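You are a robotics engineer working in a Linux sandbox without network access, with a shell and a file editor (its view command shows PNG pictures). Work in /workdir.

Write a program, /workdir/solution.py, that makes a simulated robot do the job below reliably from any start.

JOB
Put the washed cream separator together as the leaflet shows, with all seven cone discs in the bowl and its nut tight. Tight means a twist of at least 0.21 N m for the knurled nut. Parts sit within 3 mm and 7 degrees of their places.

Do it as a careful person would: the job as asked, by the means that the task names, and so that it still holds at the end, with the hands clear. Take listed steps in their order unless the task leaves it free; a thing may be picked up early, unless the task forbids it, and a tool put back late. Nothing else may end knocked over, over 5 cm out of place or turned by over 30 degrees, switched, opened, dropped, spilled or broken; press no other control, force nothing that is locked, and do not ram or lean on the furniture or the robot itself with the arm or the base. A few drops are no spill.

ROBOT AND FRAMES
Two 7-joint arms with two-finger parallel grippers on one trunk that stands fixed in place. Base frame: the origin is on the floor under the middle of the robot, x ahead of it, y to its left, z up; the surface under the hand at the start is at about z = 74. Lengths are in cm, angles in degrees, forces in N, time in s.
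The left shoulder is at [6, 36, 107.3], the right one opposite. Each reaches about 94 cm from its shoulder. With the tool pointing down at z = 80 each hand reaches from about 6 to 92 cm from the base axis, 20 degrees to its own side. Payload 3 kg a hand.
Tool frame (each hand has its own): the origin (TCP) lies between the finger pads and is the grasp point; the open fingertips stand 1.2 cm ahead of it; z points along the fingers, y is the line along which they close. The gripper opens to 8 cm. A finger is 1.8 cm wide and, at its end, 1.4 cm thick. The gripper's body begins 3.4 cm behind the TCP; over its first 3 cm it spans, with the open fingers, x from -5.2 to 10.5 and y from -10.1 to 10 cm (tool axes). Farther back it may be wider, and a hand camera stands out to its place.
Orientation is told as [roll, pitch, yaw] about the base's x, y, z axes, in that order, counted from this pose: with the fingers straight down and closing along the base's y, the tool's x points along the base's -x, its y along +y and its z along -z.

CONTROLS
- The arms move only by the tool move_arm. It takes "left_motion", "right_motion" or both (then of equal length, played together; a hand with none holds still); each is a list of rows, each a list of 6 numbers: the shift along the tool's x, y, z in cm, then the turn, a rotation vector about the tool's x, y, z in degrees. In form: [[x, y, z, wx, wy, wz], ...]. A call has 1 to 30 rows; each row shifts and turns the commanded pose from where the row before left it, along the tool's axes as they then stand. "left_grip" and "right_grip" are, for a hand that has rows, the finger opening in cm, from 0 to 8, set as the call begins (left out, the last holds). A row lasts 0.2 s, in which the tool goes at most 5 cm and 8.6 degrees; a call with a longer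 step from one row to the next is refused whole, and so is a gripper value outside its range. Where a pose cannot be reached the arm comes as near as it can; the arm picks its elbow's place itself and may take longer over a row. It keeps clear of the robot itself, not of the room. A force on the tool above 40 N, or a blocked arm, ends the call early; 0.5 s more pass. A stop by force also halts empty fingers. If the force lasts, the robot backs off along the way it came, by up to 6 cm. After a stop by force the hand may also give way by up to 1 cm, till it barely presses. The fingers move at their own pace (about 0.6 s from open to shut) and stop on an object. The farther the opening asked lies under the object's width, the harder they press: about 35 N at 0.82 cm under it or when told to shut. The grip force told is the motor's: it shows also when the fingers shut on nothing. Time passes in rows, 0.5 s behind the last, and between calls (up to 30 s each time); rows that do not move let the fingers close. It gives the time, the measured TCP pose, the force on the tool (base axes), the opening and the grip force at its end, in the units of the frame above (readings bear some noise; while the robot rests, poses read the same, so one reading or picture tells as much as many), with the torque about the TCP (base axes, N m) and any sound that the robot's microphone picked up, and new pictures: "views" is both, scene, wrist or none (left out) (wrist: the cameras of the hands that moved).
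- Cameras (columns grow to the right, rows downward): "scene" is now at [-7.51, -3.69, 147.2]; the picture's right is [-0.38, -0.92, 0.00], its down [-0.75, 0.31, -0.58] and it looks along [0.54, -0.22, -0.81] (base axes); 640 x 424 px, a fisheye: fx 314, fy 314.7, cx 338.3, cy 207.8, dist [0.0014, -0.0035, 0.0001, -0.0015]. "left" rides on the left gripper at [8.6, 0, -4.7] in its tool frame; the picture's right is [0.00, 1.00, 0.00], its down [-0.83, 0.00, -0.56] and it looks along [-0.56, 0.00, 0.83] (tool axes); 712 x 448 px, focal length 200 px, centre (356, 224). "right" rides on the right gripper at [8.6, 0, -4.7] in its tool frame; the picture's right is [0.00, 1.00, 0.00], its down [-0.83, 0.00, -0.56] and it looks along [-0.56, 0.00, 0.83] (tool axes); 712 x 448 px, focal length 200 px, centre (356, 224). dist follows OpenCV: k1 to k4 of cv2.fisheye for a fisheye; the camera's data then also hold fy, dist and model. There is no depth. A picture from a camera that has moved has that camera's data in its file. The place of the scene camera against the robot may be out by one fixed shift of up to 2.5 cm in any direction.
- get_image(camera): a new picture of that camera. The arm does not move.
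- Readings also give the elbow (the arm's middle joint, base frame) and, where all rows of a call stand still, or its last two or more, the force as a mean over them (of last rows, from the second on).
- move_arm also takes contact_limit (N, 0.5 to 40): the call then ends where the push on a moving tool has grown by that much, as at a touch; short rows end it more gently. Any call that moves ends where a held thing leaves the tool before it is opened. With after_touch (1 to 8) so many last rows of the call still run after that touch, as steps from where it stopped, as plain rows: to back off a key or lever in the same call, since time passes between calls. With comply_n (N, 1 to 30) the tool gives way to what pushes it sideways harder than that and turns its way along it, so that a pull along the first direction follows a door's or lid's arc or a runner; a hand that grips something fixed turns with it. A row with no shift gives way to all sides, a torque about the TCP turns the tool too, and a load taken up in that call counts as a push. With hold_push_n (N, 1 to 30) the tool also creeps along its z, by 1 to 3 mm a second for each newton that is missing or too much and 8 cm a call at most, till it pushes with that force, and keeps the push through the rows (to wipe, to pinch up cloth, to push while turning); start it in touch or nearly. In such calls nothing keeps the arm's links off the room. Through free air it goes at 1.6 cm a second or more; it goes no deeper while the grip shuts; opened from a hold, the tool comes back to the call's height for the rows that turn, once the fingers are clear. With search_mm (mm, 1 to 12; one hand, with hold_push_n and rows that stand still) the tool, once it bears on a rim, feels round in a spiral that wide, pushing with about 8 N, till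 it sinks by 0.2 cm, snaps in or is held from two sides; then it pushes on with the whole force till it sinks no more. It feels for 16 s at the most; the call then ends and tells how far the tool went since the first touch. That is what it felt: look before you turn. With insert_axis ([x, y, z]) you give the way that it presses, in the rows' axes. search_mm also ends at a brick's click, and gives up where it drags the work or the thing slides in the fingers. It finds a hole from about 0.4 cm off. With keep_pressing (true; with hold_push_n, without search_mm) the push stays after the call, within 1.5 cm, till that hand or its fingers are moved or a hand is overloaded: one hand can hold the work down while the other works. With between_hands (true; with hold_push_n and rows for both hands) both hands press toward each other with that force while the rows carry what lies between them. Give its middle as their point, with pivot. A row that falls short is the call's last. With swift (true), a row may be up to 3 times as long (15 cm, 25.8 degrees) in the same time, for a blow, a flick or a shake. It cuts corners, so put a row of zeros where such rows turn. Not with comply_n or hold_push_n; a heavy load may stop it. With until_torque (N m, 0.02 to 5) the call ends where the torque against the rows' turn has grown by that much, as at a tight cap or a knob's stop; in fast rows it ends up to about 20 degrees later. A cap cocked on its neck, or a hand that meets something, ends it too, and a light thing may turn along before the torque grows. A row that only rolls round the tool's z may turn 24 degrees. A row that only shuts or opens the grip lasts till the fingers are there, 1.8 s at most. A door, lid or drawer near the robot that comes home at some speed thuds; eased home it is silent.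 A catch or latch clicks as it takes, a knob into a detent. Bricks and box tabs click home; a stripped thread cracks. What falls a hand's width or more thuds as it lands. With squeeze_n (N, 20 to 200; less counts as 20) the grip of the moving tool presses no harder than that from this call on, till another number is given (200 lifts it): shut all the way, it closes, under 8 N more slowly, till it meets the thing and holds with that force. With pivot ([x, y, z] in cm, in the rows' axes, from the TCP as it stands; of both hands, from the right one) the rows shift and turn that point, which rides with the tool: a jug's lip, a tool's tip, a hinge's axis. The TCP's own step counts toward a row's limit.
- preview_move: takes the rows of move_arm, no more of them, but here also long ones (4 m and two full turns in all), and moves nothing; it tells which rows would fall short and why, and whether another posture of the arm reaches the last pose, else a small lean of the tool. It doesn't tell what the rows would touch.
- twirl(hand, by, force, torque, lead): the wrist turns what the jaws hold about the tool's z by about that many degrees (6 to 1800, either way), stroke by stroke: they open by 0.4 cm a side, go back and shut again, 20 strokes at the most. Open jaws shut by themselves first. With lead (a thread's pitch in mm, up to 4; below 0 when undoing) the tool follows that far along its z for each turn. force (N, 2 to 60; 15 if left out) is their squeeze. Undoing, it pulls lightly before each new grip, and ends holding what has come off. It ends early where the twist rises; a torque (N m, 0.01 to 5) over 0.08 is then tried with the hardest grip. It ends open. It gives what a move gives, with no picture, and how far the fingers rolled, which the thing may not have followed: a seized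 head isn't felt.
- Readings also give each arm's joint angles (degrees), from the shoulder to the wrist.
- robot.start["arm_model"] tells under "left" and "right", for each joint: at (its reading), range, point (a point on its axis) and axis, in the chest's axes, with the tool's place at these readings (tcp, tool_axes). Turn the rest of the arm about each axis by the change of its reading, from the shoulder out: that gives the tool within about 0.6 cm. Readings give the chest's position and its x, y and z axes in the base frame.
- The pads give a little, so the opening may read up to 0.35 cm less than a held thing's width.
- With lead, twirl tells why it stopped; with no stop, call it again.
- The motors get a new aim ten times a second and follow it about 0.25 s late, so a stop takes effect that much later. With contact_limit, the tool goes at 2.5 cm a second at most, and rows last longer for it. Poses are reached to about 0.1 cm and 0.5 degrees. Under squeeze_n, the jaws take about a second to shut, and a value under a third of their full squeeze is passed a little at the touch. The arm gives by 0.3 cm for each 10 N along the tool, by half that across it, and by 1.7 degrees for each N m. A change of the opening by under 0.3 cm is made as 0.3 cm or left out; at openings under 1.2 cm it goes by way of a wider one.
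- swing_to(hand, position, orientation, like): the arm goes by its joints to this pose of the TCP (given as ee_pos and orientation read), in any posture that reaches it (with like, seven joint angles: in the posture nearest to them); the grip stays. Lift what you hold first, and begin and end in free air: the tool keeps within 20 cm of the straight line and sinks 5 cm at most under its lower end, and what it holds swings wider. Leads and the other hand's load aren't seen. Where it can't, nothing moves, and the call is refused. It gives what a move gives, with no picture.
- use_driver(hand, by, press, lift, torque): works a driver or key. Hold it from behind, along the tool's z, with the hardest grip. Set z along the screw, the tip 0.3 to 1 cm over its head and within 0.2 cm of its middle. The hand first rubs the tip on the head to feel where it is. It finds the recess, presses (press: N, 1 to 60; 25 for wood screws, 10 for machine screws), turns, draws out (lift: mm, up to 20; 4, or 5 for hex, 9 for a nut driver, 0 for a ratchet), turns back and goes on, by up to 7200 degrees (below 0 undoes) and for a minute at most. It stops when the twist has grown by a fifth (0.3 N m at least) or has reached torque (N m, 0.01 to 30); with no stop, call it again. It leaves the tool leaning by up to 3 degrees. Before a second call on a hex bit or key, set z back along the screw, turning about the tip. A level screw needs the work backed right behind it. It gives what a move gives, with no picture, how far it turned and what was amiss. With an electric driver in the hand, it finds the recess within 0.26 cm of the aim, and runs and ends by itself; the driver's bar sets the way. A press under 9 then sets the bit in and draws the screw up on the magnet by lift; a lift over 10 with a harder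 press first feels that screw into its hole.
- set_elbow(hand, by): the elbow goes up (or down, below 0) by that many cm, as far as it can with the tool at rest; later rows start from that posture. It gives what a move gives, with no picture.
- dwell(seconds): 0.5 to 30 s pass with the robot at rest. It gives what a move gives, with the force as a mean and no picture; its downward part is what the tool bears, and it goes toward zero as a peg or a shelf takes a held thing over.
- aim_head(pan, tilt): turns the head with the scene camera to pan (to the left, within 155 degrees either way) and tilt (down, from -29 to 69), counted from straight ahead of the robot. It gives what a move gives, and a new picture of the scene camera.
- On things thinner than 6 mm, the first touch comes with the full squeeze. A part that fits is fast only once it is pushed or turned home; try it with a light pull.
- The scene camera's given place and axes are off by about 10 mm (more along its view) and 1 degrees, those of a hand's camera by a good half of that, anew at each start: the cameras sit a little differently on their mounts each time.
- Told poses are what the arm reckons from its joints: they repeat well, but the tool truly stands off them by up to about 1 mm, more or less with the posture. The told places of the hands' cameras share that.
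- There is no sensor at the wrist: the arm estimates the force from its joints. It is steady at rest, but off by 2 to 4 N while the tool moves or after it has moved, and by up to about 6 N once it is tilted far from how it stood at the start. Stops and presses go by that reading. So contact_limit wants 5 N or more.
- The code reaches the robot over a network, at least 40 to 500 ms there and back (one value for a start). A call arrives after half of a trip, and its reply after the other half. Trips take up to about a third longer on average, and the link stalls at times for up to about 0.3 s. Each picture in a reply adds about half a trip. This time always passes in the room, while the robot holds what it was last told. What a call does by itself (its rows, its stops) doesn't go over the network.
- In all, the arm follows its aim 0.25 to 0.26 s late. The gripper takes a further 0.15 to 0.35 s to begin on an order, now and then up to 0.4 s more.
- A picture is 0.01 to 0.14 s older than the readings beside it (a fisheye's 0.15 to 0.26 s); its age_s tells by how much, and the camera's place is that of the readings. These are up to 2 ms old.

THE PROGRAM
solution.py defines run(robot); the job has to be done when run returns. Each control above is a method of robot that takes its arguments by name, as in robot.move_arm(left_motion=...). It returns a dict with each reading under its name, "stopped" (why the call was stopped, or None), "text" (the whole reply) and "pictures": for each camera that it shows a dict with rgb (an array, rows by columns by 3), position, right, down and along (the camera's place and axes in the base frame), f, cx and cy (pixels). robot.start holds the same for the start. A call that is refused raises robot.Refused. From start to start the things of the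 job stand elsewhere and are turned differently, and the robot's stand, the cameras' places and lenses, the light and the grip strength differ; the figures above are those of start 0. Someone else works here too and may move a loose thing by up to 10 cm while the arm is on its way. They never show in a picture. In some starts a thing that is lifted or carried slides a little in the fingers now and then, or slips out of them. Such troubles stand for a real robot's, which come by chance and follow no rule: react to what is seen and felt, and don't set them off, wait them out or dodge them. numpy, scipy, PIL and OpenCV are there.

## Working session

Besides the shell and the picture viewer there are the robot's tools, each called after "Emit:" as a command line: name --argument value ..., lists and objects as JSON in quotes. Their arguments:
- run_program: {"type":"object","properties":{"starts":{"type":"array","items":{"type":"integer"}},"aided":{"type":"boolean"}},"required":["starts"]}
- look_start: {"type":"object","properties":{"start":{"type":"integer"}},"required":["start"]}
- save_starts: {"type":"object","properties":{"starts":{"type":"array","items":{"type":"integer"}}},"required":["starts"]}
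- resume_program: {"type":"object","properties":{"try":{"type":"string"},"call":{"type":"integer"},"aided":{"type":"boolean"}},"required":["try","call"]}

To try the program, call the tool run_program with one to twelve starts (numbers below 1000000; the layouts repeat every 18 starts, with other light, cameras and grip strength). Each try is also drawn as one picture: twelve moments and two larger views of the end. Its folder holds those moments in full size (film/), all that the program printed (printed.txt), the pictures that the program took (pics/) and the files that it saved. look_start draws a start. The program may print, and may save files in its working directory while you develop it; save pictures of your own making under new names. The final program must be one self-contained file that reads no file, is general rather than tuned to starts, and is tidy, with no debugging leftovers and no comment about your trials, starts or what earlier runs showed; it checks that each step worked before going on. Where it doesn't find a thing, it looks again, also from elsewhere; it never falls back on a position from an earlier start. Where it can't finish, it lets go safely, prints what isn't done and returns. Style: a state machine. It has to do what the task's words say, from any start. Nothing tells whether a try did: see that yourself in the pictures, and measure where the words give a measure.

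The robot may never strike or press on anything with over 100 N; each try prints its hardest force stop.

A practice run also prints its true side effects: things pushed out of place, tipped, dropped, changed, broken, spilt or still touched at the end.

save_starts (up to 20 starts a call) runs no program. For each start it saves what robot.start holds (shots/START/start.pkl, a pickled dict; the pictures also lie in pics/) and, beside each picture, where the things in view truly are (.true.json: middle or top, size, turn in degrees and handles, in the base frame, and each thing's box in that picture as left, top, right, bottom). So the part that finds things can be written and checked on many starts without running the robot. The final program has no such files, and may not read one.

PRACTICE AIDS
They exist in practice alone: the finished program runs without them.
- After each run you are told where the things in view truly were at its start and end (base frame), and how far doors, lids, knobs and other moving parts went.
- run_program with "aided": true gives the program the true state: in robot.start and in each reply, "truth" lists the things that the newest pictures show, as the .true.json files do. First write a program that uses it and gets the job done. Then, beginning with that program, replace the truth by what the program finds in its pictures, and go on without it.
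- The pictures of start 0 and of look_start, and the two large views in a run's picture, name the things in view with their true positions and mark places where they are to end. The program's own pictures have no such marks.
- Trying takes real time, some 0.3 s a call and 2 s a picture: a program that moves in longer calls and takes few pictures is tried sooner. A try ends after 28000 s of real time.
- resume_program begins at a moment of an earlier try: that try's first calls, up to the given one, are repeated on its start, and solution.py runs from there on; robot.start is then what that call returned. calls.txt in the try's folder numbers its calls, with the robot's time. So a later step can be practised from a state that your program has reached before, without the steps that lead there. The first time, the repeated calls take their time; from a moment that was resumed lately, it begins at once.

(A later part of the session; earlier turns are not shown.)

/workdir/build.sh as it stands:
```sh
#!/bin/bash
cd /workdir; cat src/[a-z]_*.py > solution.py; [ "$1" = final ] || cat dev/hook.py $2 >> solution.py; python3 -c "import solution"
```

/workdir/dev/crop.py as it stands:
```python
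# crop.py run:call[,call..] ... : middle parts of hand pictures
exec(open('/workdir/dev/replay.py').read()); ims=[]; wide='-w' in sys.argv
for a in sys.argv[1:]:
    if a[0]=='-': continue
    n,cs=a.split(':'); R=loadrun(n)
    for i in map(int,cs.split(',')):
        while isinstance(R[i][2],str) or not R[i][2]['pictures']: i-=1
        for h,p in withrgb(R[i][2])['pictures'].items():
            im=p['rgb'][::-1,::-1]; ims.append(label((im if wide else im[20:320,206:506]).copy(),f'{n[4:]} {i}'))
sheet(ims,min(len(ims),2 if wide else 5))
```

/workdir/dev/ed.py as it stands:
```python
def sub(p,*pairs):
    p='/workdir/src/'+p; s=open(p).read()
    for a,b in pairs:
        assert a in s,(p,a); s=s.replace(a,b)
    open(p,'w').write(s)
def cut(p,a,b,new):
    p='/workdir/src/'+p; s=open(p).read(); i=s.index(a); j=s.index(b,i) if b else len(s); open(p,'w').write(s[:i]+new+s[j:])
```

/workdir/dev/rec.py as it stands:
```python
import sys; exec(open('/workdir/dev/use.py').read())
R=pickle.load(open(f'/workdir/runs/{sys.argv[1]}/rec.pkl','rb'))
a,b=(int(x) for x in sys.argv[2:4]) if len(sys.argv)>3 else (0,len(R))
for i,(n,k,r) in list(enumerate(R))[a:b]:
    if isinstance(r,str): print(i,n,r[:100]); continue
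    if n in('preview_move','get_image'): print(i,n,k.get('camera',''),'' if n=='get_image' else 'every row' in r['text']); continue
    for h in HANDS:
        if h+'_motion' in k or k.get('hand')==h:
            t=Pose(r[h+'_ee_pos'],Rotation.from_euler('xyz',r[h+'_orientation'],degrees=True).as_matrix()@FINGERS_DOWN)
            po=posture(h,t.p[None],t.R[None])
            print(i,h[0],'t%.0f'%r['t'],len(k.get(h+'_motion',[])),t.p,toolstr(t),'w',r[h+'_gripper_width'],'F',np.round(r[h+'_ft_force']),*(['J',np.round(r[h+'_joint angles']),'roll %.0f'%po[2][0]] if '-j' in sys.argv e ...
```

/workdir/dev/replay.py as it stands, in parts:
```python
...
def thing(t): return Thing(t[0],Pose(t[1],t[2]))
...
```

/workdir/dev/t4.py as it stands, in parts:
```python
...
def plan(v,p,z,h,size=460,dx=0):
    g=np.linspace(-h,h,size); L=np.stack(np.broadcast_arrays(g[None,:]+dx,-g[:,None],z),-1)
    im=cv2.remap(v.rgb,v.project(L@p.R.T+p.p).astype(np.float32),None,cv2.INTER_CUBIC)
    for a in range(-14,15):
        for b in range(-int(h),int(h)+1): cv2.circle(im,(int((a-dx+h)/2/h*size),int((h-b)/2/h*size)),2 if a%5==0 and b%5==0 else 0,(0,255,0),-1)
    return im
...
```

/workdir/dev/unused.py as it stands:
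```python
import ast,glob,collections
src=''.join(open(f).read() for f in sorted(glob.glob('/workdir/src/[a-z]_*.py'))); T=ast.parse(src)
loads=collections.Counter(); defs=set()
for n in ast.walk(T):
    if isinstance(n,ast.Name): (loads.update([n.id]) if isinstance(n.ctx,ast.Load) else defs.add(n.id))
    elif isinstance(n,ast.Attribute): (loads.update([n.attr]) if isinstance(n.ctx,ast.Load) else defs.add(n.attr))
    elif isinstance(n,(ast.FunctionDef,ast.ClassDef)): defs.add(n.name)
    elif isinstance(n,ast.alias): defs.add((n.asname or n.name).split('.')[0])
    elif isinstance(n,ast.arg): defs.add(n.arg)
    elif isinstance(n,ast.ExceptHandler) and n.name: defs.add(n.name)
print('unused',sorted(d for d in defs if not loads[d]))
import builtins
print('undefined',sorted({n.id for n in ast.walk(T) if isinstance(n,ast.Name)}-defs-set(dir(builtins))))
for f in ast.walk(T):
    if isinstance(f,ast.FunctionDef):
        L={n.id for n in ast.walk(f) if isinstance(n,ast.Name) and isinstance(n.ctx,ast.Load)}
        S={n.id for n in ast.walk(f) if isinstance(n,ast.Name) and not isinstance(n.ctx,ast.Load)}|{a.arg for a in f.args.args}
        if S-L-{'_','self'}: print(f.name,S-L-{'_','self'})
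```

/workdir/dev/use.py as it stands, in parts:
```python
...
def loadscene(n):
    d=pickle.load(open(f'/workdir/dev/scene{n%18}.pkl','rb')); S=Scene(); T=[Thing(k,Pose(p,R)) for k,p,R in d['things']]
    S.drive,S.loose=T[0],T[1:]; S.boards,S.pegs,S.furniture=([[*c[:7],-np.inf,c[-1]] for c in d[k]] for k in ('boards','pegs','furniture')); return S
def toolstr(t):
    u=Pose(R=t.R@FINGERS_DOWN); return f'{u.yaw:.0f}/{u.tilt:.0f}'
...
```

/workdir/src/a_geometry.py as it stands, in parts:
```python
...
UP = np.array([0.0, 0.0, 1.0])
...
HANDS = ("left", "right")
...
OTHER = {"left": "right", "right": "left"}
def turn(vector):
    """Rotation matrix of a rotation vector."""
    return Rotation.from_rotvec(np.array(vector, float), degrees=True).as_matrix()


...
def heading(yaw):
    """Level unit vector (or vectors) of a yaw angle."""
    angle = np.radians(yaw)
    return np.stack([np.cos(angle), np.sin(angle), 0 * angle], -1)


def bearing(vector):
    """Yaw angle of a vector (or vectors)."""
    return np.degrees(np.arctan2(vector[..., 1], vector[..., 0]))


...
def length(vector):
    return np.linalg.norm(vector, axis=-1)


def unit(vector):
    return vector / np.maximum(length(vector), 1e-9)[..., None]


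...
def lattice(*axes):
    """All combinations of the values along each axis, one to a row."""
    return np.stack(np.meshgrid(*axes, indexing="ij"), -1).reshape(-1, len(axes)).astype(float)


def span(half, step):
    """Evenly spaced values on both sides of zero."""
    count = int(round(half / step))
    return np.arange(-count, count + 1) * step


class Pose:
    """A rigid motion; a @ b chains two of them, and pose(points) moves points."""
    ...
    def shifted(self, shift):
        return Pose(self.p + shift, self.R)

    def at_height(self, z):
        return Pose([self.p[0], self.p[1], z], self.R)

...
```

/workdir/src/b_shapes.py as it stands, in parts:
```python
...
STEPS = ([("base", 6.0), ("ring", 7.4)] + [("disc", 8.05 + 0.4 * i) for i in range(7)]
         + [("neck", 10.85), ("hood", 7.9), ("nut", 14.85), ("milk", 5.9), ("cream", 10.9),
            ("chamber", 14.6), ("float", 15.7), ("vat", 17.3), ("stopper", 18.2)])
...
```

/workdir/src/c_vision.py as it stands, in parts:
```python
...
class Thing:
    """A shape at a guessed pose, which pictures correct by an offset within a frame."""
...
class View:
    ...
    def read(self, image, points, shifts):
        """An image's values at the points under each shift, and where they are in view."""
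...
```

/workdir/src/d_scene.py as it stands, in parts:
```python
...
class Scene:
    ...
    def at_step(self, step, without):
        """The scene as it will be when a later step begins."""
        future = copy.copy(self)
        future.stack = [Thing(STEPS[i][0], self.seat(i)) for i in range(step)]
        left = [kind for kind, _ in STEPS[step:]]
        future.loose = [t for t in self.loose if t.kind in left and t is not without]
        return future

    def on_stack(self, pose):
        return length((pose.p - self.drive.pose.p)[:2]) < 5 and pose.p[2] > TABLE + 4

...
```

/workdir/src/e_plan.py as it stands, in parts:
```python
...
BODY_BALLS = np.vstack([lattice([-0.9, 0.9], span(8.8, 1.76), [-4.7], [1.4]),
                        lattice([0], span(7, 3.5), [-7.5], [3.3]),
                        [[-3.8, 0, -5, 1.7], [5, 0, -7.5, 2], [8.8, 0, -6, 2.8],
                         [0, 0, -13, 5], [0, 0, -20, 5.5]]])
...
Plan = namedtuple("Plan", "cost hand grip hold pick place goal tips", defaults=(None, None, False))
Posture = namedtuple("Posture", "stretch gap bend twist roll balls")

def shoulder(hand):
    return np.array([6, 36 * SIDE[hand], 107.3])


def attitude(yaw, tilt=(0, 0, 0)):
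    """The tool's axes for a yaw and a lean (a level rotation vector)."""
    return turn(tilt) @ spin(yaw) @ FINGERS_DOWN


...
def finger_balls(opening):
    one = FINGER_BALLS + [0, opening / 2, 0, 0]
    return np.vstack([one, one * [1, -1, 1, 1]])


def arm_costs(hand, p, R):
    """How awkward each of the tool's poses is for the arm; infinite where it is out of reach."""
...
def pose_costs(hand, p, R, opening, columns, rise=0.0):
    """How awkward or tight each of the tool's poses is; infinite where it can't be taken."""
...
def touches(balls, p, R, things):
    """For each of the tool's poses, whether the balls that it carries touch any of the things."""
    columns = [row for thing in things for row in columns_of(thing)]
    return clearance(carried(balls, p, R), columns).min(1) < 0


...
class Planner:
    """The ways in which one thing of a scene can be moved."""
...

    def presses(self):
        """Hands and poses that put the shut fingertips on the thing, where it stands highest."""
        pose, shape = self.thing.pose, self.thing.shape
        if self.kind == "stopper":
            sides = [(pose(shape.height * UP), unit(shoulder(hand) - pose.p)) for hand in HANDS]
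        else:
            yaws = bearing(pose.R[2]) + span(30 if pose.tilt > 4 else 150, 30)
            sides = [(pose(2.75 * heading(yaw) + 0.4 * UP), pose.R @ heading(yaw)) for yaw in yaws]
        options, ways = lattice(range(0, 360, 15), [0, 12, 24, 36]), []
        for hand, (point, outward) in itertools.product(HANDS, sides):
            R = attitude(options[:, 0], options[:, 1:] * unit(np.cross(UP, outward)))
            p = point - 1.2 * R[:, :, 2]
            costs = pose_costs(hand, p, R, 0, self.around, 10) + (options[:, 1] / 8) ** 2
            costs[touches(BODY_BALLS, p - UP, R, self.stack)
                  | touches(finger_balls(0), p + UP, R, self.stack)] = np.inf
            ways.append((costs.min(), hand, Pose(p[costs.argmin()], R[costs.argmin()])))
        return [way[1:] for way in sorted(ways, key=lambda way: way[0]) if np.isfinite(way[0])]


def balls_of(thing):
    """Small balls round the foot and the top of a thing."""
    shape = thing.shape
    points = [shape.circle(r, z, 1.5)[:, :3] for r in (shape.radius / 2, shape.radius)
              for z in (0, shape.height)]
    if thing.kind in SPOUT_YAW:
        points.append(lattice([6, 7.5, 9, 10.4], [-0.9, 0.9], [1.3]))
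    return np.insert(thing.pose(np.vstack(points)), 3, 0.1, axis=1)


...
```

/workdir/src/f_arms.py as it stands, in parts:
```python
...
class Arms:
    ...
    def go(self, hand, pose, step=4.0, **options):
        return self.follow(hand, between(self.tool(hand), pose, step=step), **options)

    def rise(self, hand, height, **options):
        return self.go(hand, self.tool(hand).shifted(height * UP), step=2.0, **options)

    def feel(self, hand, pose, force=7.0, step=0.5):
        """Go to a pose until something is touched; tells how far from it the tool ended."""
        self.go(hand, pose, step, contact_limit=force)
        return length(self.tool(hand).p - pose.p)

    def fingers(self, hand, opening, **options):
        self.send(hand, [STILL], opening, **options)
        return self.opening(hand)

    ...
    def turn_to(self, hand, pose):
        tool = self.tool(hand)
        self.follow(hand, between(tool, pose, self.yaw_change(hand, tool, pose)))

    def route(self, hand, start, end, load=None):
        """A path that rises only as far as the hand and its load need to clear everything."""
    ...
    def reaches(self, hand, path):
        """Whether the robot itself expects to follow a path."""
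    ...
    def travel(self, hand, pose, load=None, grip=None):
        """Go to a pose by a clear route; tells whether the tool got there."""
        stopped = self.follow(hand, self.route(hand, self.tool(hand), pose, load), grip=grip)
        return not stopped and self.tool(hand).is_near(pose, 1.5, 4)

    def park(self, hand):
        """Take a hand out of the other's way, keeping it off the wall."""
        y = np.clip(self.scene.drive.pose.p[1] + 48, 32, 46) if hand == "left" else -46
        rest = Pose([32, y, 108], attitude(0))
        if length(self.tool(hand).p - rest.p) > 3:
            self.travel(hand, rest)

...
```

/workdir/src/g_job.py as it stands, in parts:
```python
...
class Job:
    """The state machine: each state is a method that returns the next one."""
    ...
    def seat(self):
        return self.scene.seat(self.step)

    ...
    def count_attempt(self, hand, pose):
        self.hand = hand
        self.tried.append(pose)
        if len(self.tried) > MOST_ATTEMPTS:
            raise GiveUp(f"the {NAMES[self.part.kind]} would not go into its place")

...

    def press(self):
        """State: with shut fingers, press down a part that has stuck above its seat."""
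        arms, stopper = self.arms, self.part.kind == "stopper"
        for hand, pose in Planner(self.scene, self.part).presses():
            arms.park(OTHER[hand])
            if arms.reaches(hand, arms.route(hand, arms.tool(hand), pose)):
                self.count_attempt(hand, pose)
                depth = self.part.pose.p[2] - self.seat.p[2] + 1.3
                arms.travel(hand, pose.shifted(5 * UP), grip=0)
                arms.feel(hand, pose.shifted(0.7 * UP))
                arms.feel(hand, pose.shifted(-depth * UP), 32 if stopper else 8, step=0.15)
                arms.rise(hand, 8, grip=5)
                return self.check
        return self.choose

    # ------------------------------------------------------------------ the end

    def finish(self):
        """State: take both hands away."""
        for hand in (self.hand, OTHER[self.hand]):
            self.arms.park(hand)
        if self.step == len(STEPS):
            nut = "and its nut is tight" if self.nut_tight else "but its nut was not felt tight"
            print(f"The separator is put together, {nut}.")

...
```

Emit:
run_program --starts '[92,93,94,95,96,97,98,99,100,101]'

```text
start 92: the program ran to its end; ended at 769 s after 352 calls; force stops 0; side effects: none; picture: runs/035_start92/film.png
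truly, at the start (base frame, cm): bowl base middle [54.6, -5.7, 78.6], turned 171.0 degrees; rubber ring middle [78.6, 19.3, 76.1], turned -64.0 degrees; cone disc middle [64.2, 33.7, 77.0], turned -89.0 degrees; cone disc middle [64.4, 26.5, 77.0], turned -89.0 degrees; cone disc middle [64.6, 19.3, 77.0], turned -89.0 degrees; cone disc middle [64.7, 12.1, 77.0], turned -89.0 degrees; cone disc middle [56.6, 33.6, 77.0], turned -89.0 degrees; cone disc middle [56.8, 26.4, 77.0], turned -89.0 degrees; cone disc middle [57.0, 19.2, 77.0], turned -89.0 degrees; necked disc middle [57.1, 12.0, 77.4], turned -89.0 degrees; bowl hood middle [57.9, 44.5, 77.0], turned -35.0 degrees; milk spout middle [78.3, -21.1, 76.8], turned 76.0 degrees; cream spout middle [59.5, -25.4, 76.2], turned -140.0 degrees; float chamber middle [61.9, -47.6, 75.7], turned 88.0 degrees; float middle [47.8, 9.9, 74.8], turned 87.0 degrees; milk vat middle [78.6, -42.3, 77.1], turned 79.0 degrees
truly, at the end (base frame, cm): milk spout middle [64.3, -0.2, 82.7], turned 132.0 degrees; cream spout middle [64.1, -3.7, 87.1], turned -136.0 degrees; float chamber middle [65.9, -2.0, 90.3], turned 73.0 degrees; milk vat middle [65.9, -2.1, 94.4], turned 118.0 degrees; vat stopper middle [66.0, -2.2, 96.0], turned -92.0 degrees
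The separator is put together, and its nut is tight.
MB 288 real 1948 cpu 95 []

start 93: the program ran to its end; ended at 845 s after 382 calls; force stops 0; side effects: none; picture: runs/035_start93/film.png
truly, at the start (base frame, cm): bowl base middle [65.6, 2.8, 78.6], turned 129.0 degrees; rubber ring middle [63.7, 22.3, 76.1], turned -89.0 degrees; cone disc middle [47.5, 39.0, 77.0], turned -85.0 degrees; cone disc middle [48.1, 31.9, 77.0], turned -85.0 degrees; cone disc middle [48.7, 24.7, 77.0], turned -85.0 degrees; cone disc middle [49.3, 17.5, 77.0], turned -85.0 degrees; cone disc middle [39.9, 38.4, 77.0], turned -85.0 degrees; cone disc middle [40.5, 31.2, 77.0], turned -85.0 degrees; cone disc middle [41.1, 24.0, 77.0], turned -85.0 degrees; necked disc middle [41.8, 16.9, 77.4], turned -85.0 degrees; bowl hood middle [60.8, 39.3, 77.0], turned 86.0 degrees; milk spout middle [61.6, -15.1, 76.8], turned -73.0 degrees; cream spout middle [42.3, -26.1, 76.2], turned -91.0 degrees; float chamber middle [38.9, -43.8, 75.7], turned 48.0 degrees; float middle [32.0, -6.6, 74.8], turned 128.0 degrees; milk vat middle [59.3, -36.1, 77.1], turned 113.0 degrees
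truly, at the end (base frame, cm): milk spout middle [49.2, -0.2, 82.7], turned 135.0 degrees; cream spout middle [49.4, -3.7, 87.1], turned -135.0 degrees; float chamber middle [51.2, -2.0, 90.3], turned 64.0 degrees; milk vat middle [51.0, -2.0, 94.4], turned 86.0 degrees; vat stopper middle [51.0, -2.0, 96.0], turned -119.0 degrees; draining board middle [44.6, 27.9, 76.2], turned -85.0 degrees
The separator is put together, and its nut is tight.
MB 281 real 2140 cpu 102 ['approach -> find #49 w 5.01', 'find -> judge #68 w 7.99', 'judge -> choose #68 w 7.99']

start 94: the program ran to its end; ended at 832 s after 362 calls; force stops 0; side effects: none; picture: runs/035_start94/film.png
truly, at the start (base frame, cm): bowl base middle [89.2, 16.4, 78.6], turned 88.0 degrees; rubber ring middle [78.7, 11.3, 76.1], turned -93.0 degrees; cone disc middle [63.3, 27.2, 77.0], turned -86.0 degrees; cone disc middle [63.8, 20.0, 77.0], turned -86.0 degrees; cone disc middle [64.3, 12.8, 77.0], turned -86.0 degrees; cone disc middle [64.8, 5.7, 77.0], turned -86.0 degrees; cone disc middle [55.7, 26.7, 77.0], turned -86.0 degrees; cone disc middle [56.2, 19.5, 77.0], turned -86.0 degrees; cone disc middle [56.7, 12.3, 77.0], turned -86.0 degrees; necked disc middle [57.2, 5.2, 77.4], turned -86.0 degrees; bowl hood middle [81.7, 30.7, 77.0], turned 152.0 degrees; milk spout middle [75.4, -25.4, 76.8], turned -92.0 degrees; cream spout middle [59.9, -33.1, 76.2], turned -71.0 degrees; float chamber middle [62.2, -60.7, 75.7], turned -135.0 degrees; float middle [78.0, -12.8, 74.8], turned 82.0 degrees; milk vat middle [83.7, -48.0, 77.1], turned 178.0 degrees
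truly, at the end (base frame, cm): milk spout middle [64.3, -10.3, 82.7], turned 136.0 degrees; cream spout middle [64.2, -13.8, 87.1], turned -134.0 degrees; float chamber middle [66.0, -12.0, 90.3], turned -128.0 degrees; milk vat middle [66.0, -12.1, 94.4], turned -100.0 degrees; vat stopper middle [66.1, -12.1, 96.0], turned -115.0 degrees
The separator is put together, and its nut is tight.
MB 281 real 2213 cpu 95 ['approach -> find #37 w 5.00', 'find -> judge #55 w 8.00', 'judge -> choose #55 w 8.00']

start 95: the program ran to its end; ended at 866 s after 367 calls; force stops 0; side effects: none; picture: runs/035_start95/film.png
truly, at the start (base frame, cm): bowl base middle [83.5, 7.4, 78.6], turned -4.0 degrees; rubber ring middle [74.2, 21.7, 76.1], turned -89.0 degrees; cone disc middle [61.6, 33.2, 77.0], turned -87.0 degrees; cone disc middle [62.0, 26.1, 77.0], turned -87.0 degrees; cone disc middle [62.4, 18.9, 77.0], turned -87.0 degrees; cone disc middle [62.8, 11.7, 77.0], turned -87.0 degrees; cone disc middle [54.0, 32.8, 77.0], turned -87.0 degrees; cone disc middle [54.4, 25.6, 77.0], turned -87.0 degrees; cone disc middle [54.8, 18.4, 77.0], turned -87.0 degrees; necked disc middle [55.2, 11.3, 77.4], turned -87.0 degrees; bowl hood middle [83.0, 41.9, 77.0], turned -72.0 degrees; milk spout middle [77.5, -13.3, 76.8], turned -107.0 degrees; cream spout middle [59.2, -26.1, 76.2], turned 81.0 degrees; float chamber middle [55.9, -42.9, 75.7], turned 74.0 degrees; float middle [47.8, -25.7, 74.8], turned 161.0 degrees; milk vat middle [75.0, -34.8, 77.1], turned -3.0 degrees
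truly, at the end (base frame, cm): milk spout middle [64.3, -0.3, 82.7], turned 135.0 degrees; cream spout middle [64.3, -3.7, 87.1], turned -135.0 degrees; float chamber middle [66.0, -2.0, 90.3], turned 34.0 degrees; milk vat middle [66.0, -2.1, 94.4], turned 26.0 degrees; vat stopper middle [66.0, -2.1, 96.0], turned -112.0 degrees
The separator is put together, and its nut is tight.
MB 281 real 2239 cpu 104 ['carry -> lost #258 w 0.00', 'lost -> find #260 w 3.19', 'find -> judge #278 w 7.94', 'judge -> choose #278 w 7.94']

start 96: the program ran to its end; ended at 765 s after 355 calls; force stops 0; side effects: none; picture: runs/035_start96/film.png
truly, at the start (base frame, cm): bowl base middle [87.8, 4.2, 78.6], turned -47.0 degrees; rubber ring middle [81.1, 28.7, 76.1], turned -91.0 degrees; cone disc middle [66.3, 37.5, 77.0], turned -80.0 degrees; cone disc middle [67.5, 30.5, 77.0], turned -80.0 degrees; cone disc middle [68.8, 23.4, 77.0], turned -80.0 degrees; cone disc middle [70.1, 16.3, 77.0], turned -80.0 degrees; cone disc middle [58.8, 36.2, 77.0], turned -80.0 degrees; cone disc middle [60.1, 29.1, 77.0], turned -80.0 degrees; cone disc middle [61.3, 22.0, 77.0], turned -80.0 degrees; necked disc middle [62.6, 14.9, 77.4], turned -80.0 degrees; bowl hood middle [90.9, 52.9, 77.0], turned 61.0 degrees; milk spout middle [77.8, -13.6, 76.8], turned -142.0 degrees; cream spout middle [59.4, -4.0, 76.2], turned 91.0 degrees; float chamber middle [64.6, -41.0, 75.7], turned -178.0 degrees; float middle [59.5, -22.2, 74.8], turned -152.0 degrees; milk vat middle [84.2, -36.0, 77.1], turned 100.0 degrees
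truly, at the end (base frame, cm): milk spout middle [69.2, 4.7, 82.7], turned 135.0 degrees; cream spout middle [69.2, 1.0, 87.1], turned -134.0 degrees; float chamber middle [71.0, 2.8, 90.3], turned 123.0 degrees; milk vat middle [71.1, 2.9, 94.4], turned 143.0 degrees; vat stopper middle [71.2, 2.8, 96.0], turned -120.0 degrees
The separator is put together, and its nut is tight.
MB 281 real 2091 cpu 80 []

start 97: the program ran to its end; ended at 803 s after 356 calls; force stops 0; side effects: none; picture: runs/035_start97/film.png
truly, at the start (base frame, cm): bowl base middle [80.1, -9.1, 78.6], turned -82.0 degrees; rubber ring middle [76.3, 20.0, 76.1], turned -96.0 degrees; cone disc middle [65.1, 30.8, 77.0], turned -92.0 degrees; cone disc middle [64.8, 23.6, 77.0], turned -92.0 degrees; cone disc middle [64.5, 16.4, 77.0], turned -92.0 degrees; cone disc middle [64.2, 9.2, 77.0], turned -92.0 degrees; cone disc middle [57.5, 31.1, 77.0], turned -92.0 degrees; cone disc middle [57.2, 23.9, 77.0], turned -92.0 degrees; cone disc middle [56.9, 16.7, 77.0], turned -92.0 degrees; necked disc middle [56.6, 9.5, 77.4], turned -92.0 degrees; bowl hood middle [73.1, 42.2, 77.0], turned -158.0 degrees; milk spout middle [75.9, -22.3, 76.8], turned 168.0 degrees; cream spout middle [52.5, -20.6, 76.2], turned -156.0 degrees; float chamber middle [56.6, -50.8, 75.7], turned 160.0 degrees; float middle [52.2, -7.1, 74.8], turned -9.0 degrees; milk vat middle [77.1, -43.8, 77.1], turned -86.0 degrees
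truly, at the end (base frame, cm): milk spout middle [64.3, -5.3, 82.7], turned 134.0 degrees; cream spout middle [64.3, -8.9, 87.1], turned -135.0 degrees; float chamber middle [66.0, -7.0, 90.3], turned 137.0 degrees; milk vat middle [66.0, -7.0, 94.4], turned -51.0 degrees; vat stopper middle [66.0, -7.1, 96.0], turned -125.0 degrees
The separator is put together, and its nut is tight.
MB 281 real 2003 cpu 80 []

start 98: the program ran to its end; ended at 808 s after 357 calls; force stops 0; side effects: none; picture: runs/035_start98/film.png
truly, at the start (base frame, cm): bowl base middle [89.7, 26.2, 78.6], turned 70.0 degrees; rubber ring middle [77.3, 22.7, 76.1], turned -106.0 degrees; cone disc middle [62.3, 36.6, 77.0], turned -92.0 degrees; cone disc middle [62.1, 29.4, 77.0], turned -92.0 degrees; cone disc middle [61.8, 22.2, 77.0], turned -92.0 degrees; cone disc middle [61.6, 15.0, 77.0], turned -92.0 degrees; cone disc middle [54.8, 36.9, 77.0], turned -92.0 degrees; cone disc middle [54.5, 29.7, 77.0], turned -92.0 degrees; cone disc middle [54.2, 22.5, 77.0], turned -92.0 degrees; necked disc middle [54.0, 15.3, 77.4], turned -92.0 degrees; bowl hood middle [87.5, 1.6, 77.0], turned -84.0 degrees; milk spout middle [75.9, -16.6, 76.8], turned 95.0 degrees; cream spout middle [58.4, -16.5, 76.2], turned -76.0 degrees; float chamber middle [61.1, -38.5, 75.7], turned -9.0 degrees; float middle [61.0, -2.4, 74.8], turned -133.0 degrees; milk vat middle [93.9, -36.2, 77.1], turned 162.0 degrees
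truly, at the end (base frame, cm): milk spout middle [69.3, -0.3, 82.7], turned 135.0 degrees; cream spout middle [69.3, -3.7, 87.1], turned -134.0 degrees; float chamber middle [71.1, -1.9, 90.3], turned -61.0 degrees; milk vat middle [71.1, -1.9, 94.4], turned 127.0 degrees; vat stopper middle [71.2, -2.0, 96.0], turned -129.0 degrees
The separator is put together, and its nut is tight.
MB 281 real 1980 cpu 94 []

start 99: the program ran to its end; ended at 1203 s after 529 calls; force stops 0; side effects: none; picture: runs/035_start99/film.png
truly, at the start (base frame, cm): bowl base middle [81.3, -21.2, 78.6], turned -37.0 degrees; rubber ring middle [80.3, -1.8, 76.1], turned -55.0 degrees; cone disc middle [56.2, 23.3, 77.0], turned -79.0 degrees; cone disc middle [57.6, 16.2, 77.0], turned -79.0 degrees; cone disc middle [58.9, 9.1, 77.0], turned -79.0 degrees; cone disc middle [60.3, 2.1, 77.0], turned -79.0 degrees; cone disc middle [48.7, 21.8, 77.0], turned -79.0 degrees; cone disc middle [50.1, 14.7, 77.0], turned -79.0 degrees; cone disc middle [51.5, 7.7, 77.0], turned -79.0 degrees; necked disc middle [52.8, 0.6, 77.4], turned -79.0 degrees; bowl hood middle [83.1, 22.2, 77.0], turned 96.0 degrees; milk spout middle [69.4, -36.1, 76.8], turned 91.0 degrees; cream spout middle [52.8, -34.5, 76.2], turned -48.0 degrees; float chamber middle [61.8, -58.8, 75.7], turned -145.0 degrees; float middle [57.2, -13.8, 74.8], turned 5.0 degrees; milk vat middle [85.7, -45.7, 77.1], turned -16.0 degrees
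truly, at the end (base frame, cm): milk spout middle [64.3, -15.2, 82.7], turned 135.0 degrees; cream spout middle [64.3, -18.7, 87.1], turned -135.0 degrees; float chamber middle [66.0, -16.9, 90.3], turned -148.0 degrees; float middle [65.8, -16.9, 90.5], turned -47.0 degrees; milk vat middle [66.1, -17.0, 94.4], turned -67.0 degrees; vat stopper middle [66.1, -17.0, 96.0], turned 4.0 degrees; draining board middle [54.5, 11.9, 76.2], turned -79.0 degrees
The separator is put together, and its nut is tight.
MB 281 real 2589 cpu 129 ['check -> find #101 w 7.99', 'find -> judge #119 w 7.99', 'judge -> press #119 w 7.99', 'press -> check #124 w 5.02', 'check -> find #131 w 7.99', 'find -> judge #149 w 7.99', 'judge -> press #149 w 7.99', 'press -> check #154 w 5.04', 'check -> find #161 w 7.99', 'find -> judge #179 w 7.99', 'judge -> press #179 w 7.99', 'press -> check #184 w 4.97', 'check -> find #191 w 7.97', 'find -> judge #209 w 7.97', 'judge -> press #209 w 7.97', 'press -> check #214 w 4.99', 'check -> find #221 w 7.99', 'find -> judge #239 w 7.99', 'judge -> press #239 w 7.99', 'press -> check #244 w 5.00', 'carry -> lost #358 w 0.00', 'lost -> find #360 w 5.51', 'find -> judge #378 w 7.99', 'judge -> choose #378 w 7.99']

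start 100: the program ran to its end; ended at 856 s after 384 calls; force stops 0; side effects: none; picture: runs/035_start100/film.png
truly, at the start (base frame, cm): bowl base middle [66.6, -8.2, 78.6], turned -89.0 degrees; rubber ring middle [62.3, 18.6, 76.1], turned -95.0 degrees; cone disc middle [46.1, 29.2, 77.0], turned -90.0 degrees; cone disc middle [46.1, 22.0, 77.0], turned -90.0 degrees; cone disc middle [46.0, 14.8, 77.0], turned -90.0 degrees; cone disc middle [46.0, 7.6, 77.0], turned -90.0 degrees; cone disc middle [38.5, 29.3, 77.0], turned -90.0 degrees; cone disc middle [38.5, 22.1, 77.0], turned -90.0 degrees; cone disc middle [38.4, 14.9, 77.0], turned -90.0 degrees; necked disc middle [38.4, 7.7, 77.4], turned -90.0 degrees; bowl hood middle [50.5, 38.7, 77.0], turned 66.0 degrees; milk spout middle [66.1, -27.3, 76.8], turned -70.0 degrees; cream spout middle [45.3, -28.2, 76.2], turned -116.0 degrees; float chamber middle [34.7, -45.5, 75.7], turned -4.0 degrees; float middle [38.5, -11.1, 74.8], turned 87.0 degrees; milk vat middle [52.9, -49.1, 77.1], turned 152.0 degrees
truly, at the end (base frame, cm): milk spout middle [49.2, -5.2, 82.7], turned 135.0 degrees; cream spout middle [49.3, -8.8, 87.1], turned -135.0 degrees; float chamber middle [51.0, -7.0, 90.3], turned 25.0 degrees; milk vat middle [51.0, -7.1, 94.4], turned 124.0 degrees; vat stopper middle [51.1, -7.1, 96.0], turned -132.0 degrees; draining board middle [42.2, 18.4, 76.2], turned -90.0 degrees
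The separator is put together, and its nut is tight.
MB 285 real 2100 cpu 107 ['approach -> find #37 w 5.01', 'find -> judge #56 w 5.01', 'judge -> choose #56 w 5.01', 'carry -> lost #67 w 0.00', 'lost -> find #69 w 3.50', 'find -> judge #88 w 3.50', 'judge -> choose #88 w 3.50']

start 101: the program ran to its end; ended at 873 s after 357 calls; force stops 0; side effects: none; picture: runs/035_start101/film.png
truly, at the start (base frame, cm): bowl base middle [74.5, 10.5, 78.7], turned -148.0 degrees; rubber ring middle [74.7, 23.8, 76.1], turned -95.0 degrees; cone disc middle [61.7, 41.9, 77.0], turned -98.0 degrees; cone disc middle [60.7, 34.7, 77.0], turned -98.0 degrees; cone disc middle [59.8, 27.6, 77.0], turned -98.0 degrees; cone disc middle [58.8, 20.5, 77.0], turned -98.0 degrees; cone disc middle [54.2, 42.9, 77.0], turned -98.0 degrees; cone disc middle [53.2, 35.8, 77.0], turned -98.0 degrees; cone disc middle [52.2, 28.6, 77.0], turned -98.0 degrees; necked disc middle [51.2, 21.5, 77.4], turned -98.0 degrees; bowl hood middle [82.5, 41.9, 77.0], turned 151.0 degrees; milk spout middle [83.4, -5.0, 76.8], turned 85.0 degrees; cream spout middle [62.7, -19.2, 76.2], turned -144.0 degrees; float chamber middle [52.7, -44.0, 75.7], turned 124.0 degrees; float middle [53.8, 1.8, 74.8], turned 15.0 degrees; milk vat middle [74.7, -45.2, 77.1], turned -168.0 degrees
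truly, at the end (base frame, cm): milk spout middle [64.3, 4.7, 82.7], turned 137.0 degrees; cream spout middle [64.3, 1.2, 87.1], turned -133.0 degrees; float chamber middle [65.9, 3.0, 90.3], turned 110.0 degrees; milk vat middle [65.9, 3.0, 94.4], turned -135.0 degrees; vat stopper middle [66.0, 3.0, 96.0], turned -117.0 degrees; draining board middle [56.5, 31.7, 76.2], turned -98.0 degrees
The separator is put together, and its nut is tight.
MB 282 real 2155 cpu 91 []
```

```bash
cd /workdir && export OMP_NUM_THREADS=1 && awk '/STEP 2 /{f=1} /STEP 6 /{f=0} f' runs/035_start99/log.txt | grep -v '!!\|preview' | cut -c1-130 | head -60; python3 dev/crop.py 035_start99:94,97,100,127,130,157,187,217,245,260
```

```text
STEP 2 disc try 1 #246 t 492 real 702 right across [51.46  7.71 76.15] 45/0 15/0 cost 0.57 
  #247 refit disc score 0.67 d [0.01 0.04 0.  ] rot [ 0. -0. -0.] 
  #252 refit_held disc score 0.55 d [ 0.08 -0.01  0.05] rot [ 0.1  0.2 -0. ] 
  foot 3.31 xy [-0.01  0.05]
  #257 refit_seated disc score 0.64 d [-0.02  0.02  0.01] rot [ 0.5 -0.4  0. ] 
STEP 3 disc try 1 #259 t 519 real 730 right across [60.28  2.09 76.12] 45/0 15/0 cost 0.64 
  #260 refit disc score 0.60 d [0.01 0.09 0.  ] rot [ 0.  0. -0.] 
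  #265 refit_held disc score 0.56 d [0.04 0.08 0.04] rot [ 0.2 -0.   0. ] 
  foot 2.86 xy [-0.06 -0.01]
  #270 refit_seated disc score 0.57 d [-0.02 -0.   -0.07] rot [ 0.3 -0.8  0. ] 
STEP 4 disc try 1 #272 t 544 real 760 right across [58.91  9.14 76.14] 75/0 15/0 cost 0.78 
  #273 refit disc score 0.60 d [0.04 0.11 0.  ] rot [ 0.  0. -0.] 
  #278 refit_held disc score 0.54 d [0.1  0.06 0.03] rot [ 0.2 -0.8  0. ] 
  foot 2.54 xy [ 0.07 -0.05]
  #283 refit_seated disc score 0.53 d [-0.01 -0.02 -0.01] rot [ 0.8 -0.3  0. ] 
STEP 5 disc try 1 #285 t 569 real 789 right across [50.08 14.77 76.14] 53/0 15/0 cost 1.78 
  #286 refit disc score 0.61 d [-0.01  0.06  0.  ] rot [ 0.  0. -0.] 
  #291 refit_held disc score 0.55 d [ 0.06 -0.04  0.04] rot [0.3 0.3 0. ] 
  foot 2.21 xy [ 0.03 -0.01]
  #296 refit_seated disc score 0.49 d [-0.03  0.    0.09] rot [ 0.2 -1.6  0. ] 
```

View /workdir/pics/m.png

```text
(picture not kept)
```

```bash
cd /workdir && export OMP_NUM_THREADS=1 && awk '/STEP 1 /{f=1} /STEP 2 /{f=0} f' runs/035_start99/log.txt | grep -v '!!\|preview\|refit_seated' | cut -c1-120; python3 dev/rec.py 035_start99 86 93 | cut -c1-100; for i in 122 152 182 212 242; do python3 dev/rec.py 035_start99 $((i-1)) $((i+1)) | head -2 | cut -c1-90; done; grep -l "judge -> press" runs/0[23]*/log.txt | tr '\n' ' '
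```

```text
STEP 1 ring try 1 #80 t 190 real 410 right inside [80.28 -1.82 75.91] 75/16 82/16 cost 15.19 
  #81 refit ring score 0.66 d [ 0.06  0.17 -0.  ] rot [-0. -0.  0.] 
  #83 move_arm [80.29 -1.91 77.46] w 1.33 stopped in row 7 (right hand): TOUCH 
  #87 refit_held ring score 0.53 d [ 0.03 -0.1  -0.  ] rot [ 0.6  0.3 -0.1] 
  foot 3.03 xy [-0.05  0.03]
  #118 anyhow ring 3 at [ 65.96 -16.96  81.63] -> [ 64.57 -17.21  82.58] tilt 14 score 0.68 
  #122 move_arm [ 67.52 -18.77  85.04] w 0.00 stopped in row 4 (right hand): TOUCH 
  #148 anyhow ring 3 at [ 65.96 -16.96  81.63] -> [ 64.64 -16.88  82.47] tilt 20 score 0.68 
  #152 move_arm [ 67.34 -15.07  85.04] w 0.00 stopped in row 5 (right hand): TOUCH 
  #178 anyhow ring 3 at [ 65.96 -16.96  81.63] -> [ 64.56 -17.06  82.49] tilt 19 score 0.70 
  #182 move_arm [ 67.26 -18.81  85.11] w 0.00 stopped in row 5 (right hand): TOUCH 
  #208 anyhow ring 3 at [ 65.96 -16.96  81.63] -> [ 64.6  -16.65  82.43] tilt 29 score 0.73 
  #212 move_arm [ 67.56 -15.33  85.03] w 0.00 stopped in row 5 (right hand): TOUCH 
  #238 anyhow ring 3 at [ 65.96 -16.96  81.63] -> [ 64.69 -16.94  82.18] tilt 22 score 0.67 
  #242 move_arm [ 66.61 -19.21  85.03] w 0.00 stopped in row 5 (right hand): TOUCH 
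86 r t212 16 [ 65.99 -17.3   91.81] 82/16 w 1.93 F [ 1.  2. -0.]  
87 get_image right 
88 r t214 1 [ 65.93 -17.17  91.5 ] 82/16 w 1.93 F [ 0.  1. -0.] {'contact_limit': 7.0} 
89 r t217 11 [ 65.86 -17.2   86.07] 82/16 w 2.65 F [ 1.  1. -2.] {'contact_limit': 7.0} 
90 r t219 3 [ 65.87 -17.21  86.08] 82/16 w 1.75 F [ 1.  0. -2.] {'right_grip': 1.75} 
91 r t220 1 [ 65.87 -17.21  86.08] 82/16 w 3.15 F [ 1.  1. -2.] {'right_grip': 3.2} 
92 r t221 1 [ 65.87 -17.21  86.08] 82/16 w 3.15 F [ 1.  1. -2.] {'right_grip': 3.2} 
121 r t276 9 [ 67.37 -18.8   85.13] -30/24 w 0.0 F [0. 0. 0.] {'contact_limit': 7.0} 
122 r t277 20 [ 67.52 -18.77  85.04] -30/24 w 0.0 F [-0.  1.  1.] {'contact_limit': 8} , a
151 r t327 9 [ 67.18 -15.05  85.15] 45/24 w 0.0 F [-1.  1.  0.] {'contact_limit': 7.0} 
152 r t328 19 [ 67.34 -15.07  85.04] 45/24 w 0.0 F [-0.  1.  2.] {'contact_limit': 8} , as
181 r t381 9 [ 67.15 -18.8   85.17] -45/24 w 0.0 F [-0.  0. -1.] {'contact_limit': 7.0} 
182 r t382 19 [ 67.26 -18.81  85.11] -45/24 w 0.0 F [-1. -0. -1.] {'contact_limit': 8} , a
211 r t434 9 [ 67.51 -15.4   85.34] 30/36 w 0.0 F [-1.  2. -1.] {'contact_limit': 7.0} 
212 r t435 19 [ 67.56 -15.33  85.03] 30/36 w 0.0 F [-1.  1.  0.] {'contact_limit': 8} , as
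241 r t488 9 [ 66.47 -19.27  85.17] -60/12 w 0.0 F [1. 1. 1.] {'contact_limit': 7.0} 
242 r t490 18 [ 66.61 -19.21  85.03] -60/12 w 0.0 F [1. 0. 2.] {'contact_limit': 8} , as f
runs/035_start99/log.txt 
```

```bash
cd /workdir && export OMP_NUM_THREADS=1 && cat > /tmp/e.py <<'E'
exec(open('/workdir/dev/ed.py').read())
cut('e_plan.py','    def presses(self):','\n\ndef balls_of','''    def presses(self, seat):
        """Strokes by which the shut fingertips press the thing down, where it stands highest."""
        pose, shape = self.thing.pose, self.thing.shape
        if self.kind == "stopper":
            sides = [(pose(shape.height * UP), unit(shoulder(hand) - pose.p)) for hand in HANDS]
        else:
            yaws = bearing(pose.R[2]) + span(30 if pose.tilt > 4 else 150, 30)
            sides = [(pose(2.75 * heading(yaw) + 0.4 * UP), pose.R @ heading(yaw)) for yaw in yaws]
        depth = pose.p[2] - seat.p[2] + 1.3
        return [Stroke(hand, tool.shifted(0.7 * UP), tool.shifted(-depth * UP))
                for hand, tool in self.fingertips_at(sides, np.arange(0, 360, 15), 0)]

    def shoves(self, seat):
        """Strokes by which the shut fingertips shove a ring that hangs aside back to the axis."""
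        aside = (self.thing.middle - seat.p) * [1, 1, 0]
        if self.kind != "ring" or length(aside) < 0.6:
            return []
        sides = [(seat.p + self.thing.shape.radius * outward + 0.15 * UP, outward)
                 for outward in heading(bearing(aside) + span(10, 10))]
        return [Stroke(hand, tool.shifted(aside + 0.7 * unit(aside)), tool)
                for hand, tool in self.fingertips_at(sides, np.array([0, 180]), 0.9)]

    def fingertips_at(self, sides, yaws, setback):
        """Hands and poses that put the shut fingertips at a point, or a little outward of it."""
        (yaws, leans), ways = lattice(yaws, [0, 12, 24, 36]).T, []
        for hand, (point, outward) in itertools.product(HANDS, sides):
            tilts = np.outer(leans, unit(np.cross(UP, outward)))
            R = attitude(bearing(outward) + yaws, tilts)
            p = point - 1.2 * R[:, :, 2] + setback * turn(tilts) @ outward
            costs = pose_costs(hand, p, R, 0, self.around, 10) + (leans / 8) ** 2
            costs[touches(BODY_BALLS, p - UP, R, self.stack)
                  | touches(finger_balls(0), p + UP, R, self.stack)] = np.inf
            ways.append((costs.min(), hand, Pose(p[costs.argmin()], R[costs.argmin()])))
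        return [way[1:] for way in sorted(ways, key=lambda way: way[0]) if np.isfinite(way[0])]
''')
sub('e_plan.py',('Posture = namedtuple','Stroke = namedtuple("Stroke", "hand start end")\nPosture = namedtuple'))
cut('g_job.py','    def press(self):','\n    # ------------------------------------------------------------------ the end','''    def press(self):
        """State: with shut fingers, push home a part that has stuck above its seat."""
        arms, planner = self.arms, Planner(self.scene, self.part)
        for hand, start, end in planner.shoves(self.seat) + planner.presses(self.seat):
            arms.park(OTHER[hand])
            if arms.reaches(hand, arms.route(hand, arms.tool(hand), start)):
                self.count_attempt(hand, start)
                arms.travel(hand, start.shifted(4 * UP), grip=0)
                arms.feel(hand, start)
                arms.feel(hand, end, 32 if self.part.kind == "stopper" else 8, step=0.15)
                arms.feel(hand, start)
                arms.rise(hand, 8)
                arms.fingers(hand, 5)
                return self.check
        return self.choose
''')
E
python3 /tmp/e.py; awk 'length>100' src/*.py; python3 dev/unused.py; cat > dev/x_ring.py <<'E'

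# experiment: let the ring go off the axis
RNG=np.random.default_rng(int(time.time()*1000)%10**6); DONE=set()
_survey=Job.survey
def _x(J):
    r=_survey(J); del STEPS[2:]; return r
Job.survey=_x
_rel=Job.release
def _r(J):
    if J.part.kind=='ring' and J.scene.on_stack(J.plan.goal) and not DONE:
        DONE.add(1); A=J.arms; A.go(J.hand,J.tool.at_height(91.5),step=1)
        for _ in range(30):
            T=Pose([*J.seat.p[:2],91.5],attitude(RNG.uniform(0,360)))
            if arm_costs(J.hand,T.p[None],T.R[None])[0]<3: A.turn_to(J.hand,T); break
        A.feel(J.hand,J.tool@Pose([RNG.choice([-1.45,1.45]),0,0])); A.feel(J.hand,J.tool.at_height(86.1))
    return _rel(J)
_r.__name__='release'; Job.release=_r
E
./build.sh dev dev/x_ring.py; cat > /tmp/sh.py <<'E'
exec(open('/workdir/dev/use.py').read())
for n in (3,6,9,13):
    o=''
    for a in range(0,360,30):
        S=loadscene(n).at_step(1,None); t=Thing('ring',Pose(S.seat(1).p+1.4*heading(a)+.85*UP,turn(20*heading(a+90)))); P=Planner(S,t); W=P.shoves(S.seat(1))
        o+=(W[0].hand[0]+toolstr(W[0].end) if W else '-')+f'({len(P.presses(S.seat(1)))}) '
    print(n,o)
E
python3 /tmp/sh.py
```

```text
unused ['_', '__call__', '__init__', '__matmul__']
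undefined []
3 l-170/24(3) l-140/24(1) l-110/24(3) l-100/24(3) l-70/24(4) l-20/24(4) l10/24(4) r20/24(4) r70/24(4) r100/24(4) r120/24(4) r140/24(2) 
6 -(4) l-140/24(4) l-110/24(3) l-80/24(3) l-70/24(2) r-20/24(1) r-10/24(0) l20/24(1) r70/24(1) r80/24(3) r110/24(3) -(4) 
9 r170/24(4) r-160/24(3) l-110/24(3) l-90/24(2) l-70/24(2) l-20/24(2) l0/24(2) l20/24(3) r70/24(3) r90/24(4) r110/24(4) r140/24(4) 
13 r170/24(3) l-140/24(2) l-110/24(2) l-100/24(2) l-70/24(2) l-20/24(3) l-10/24(3) l20/24(3) r70/24(4) r100/24(4) r110/24(3) r150/24(3) 
```

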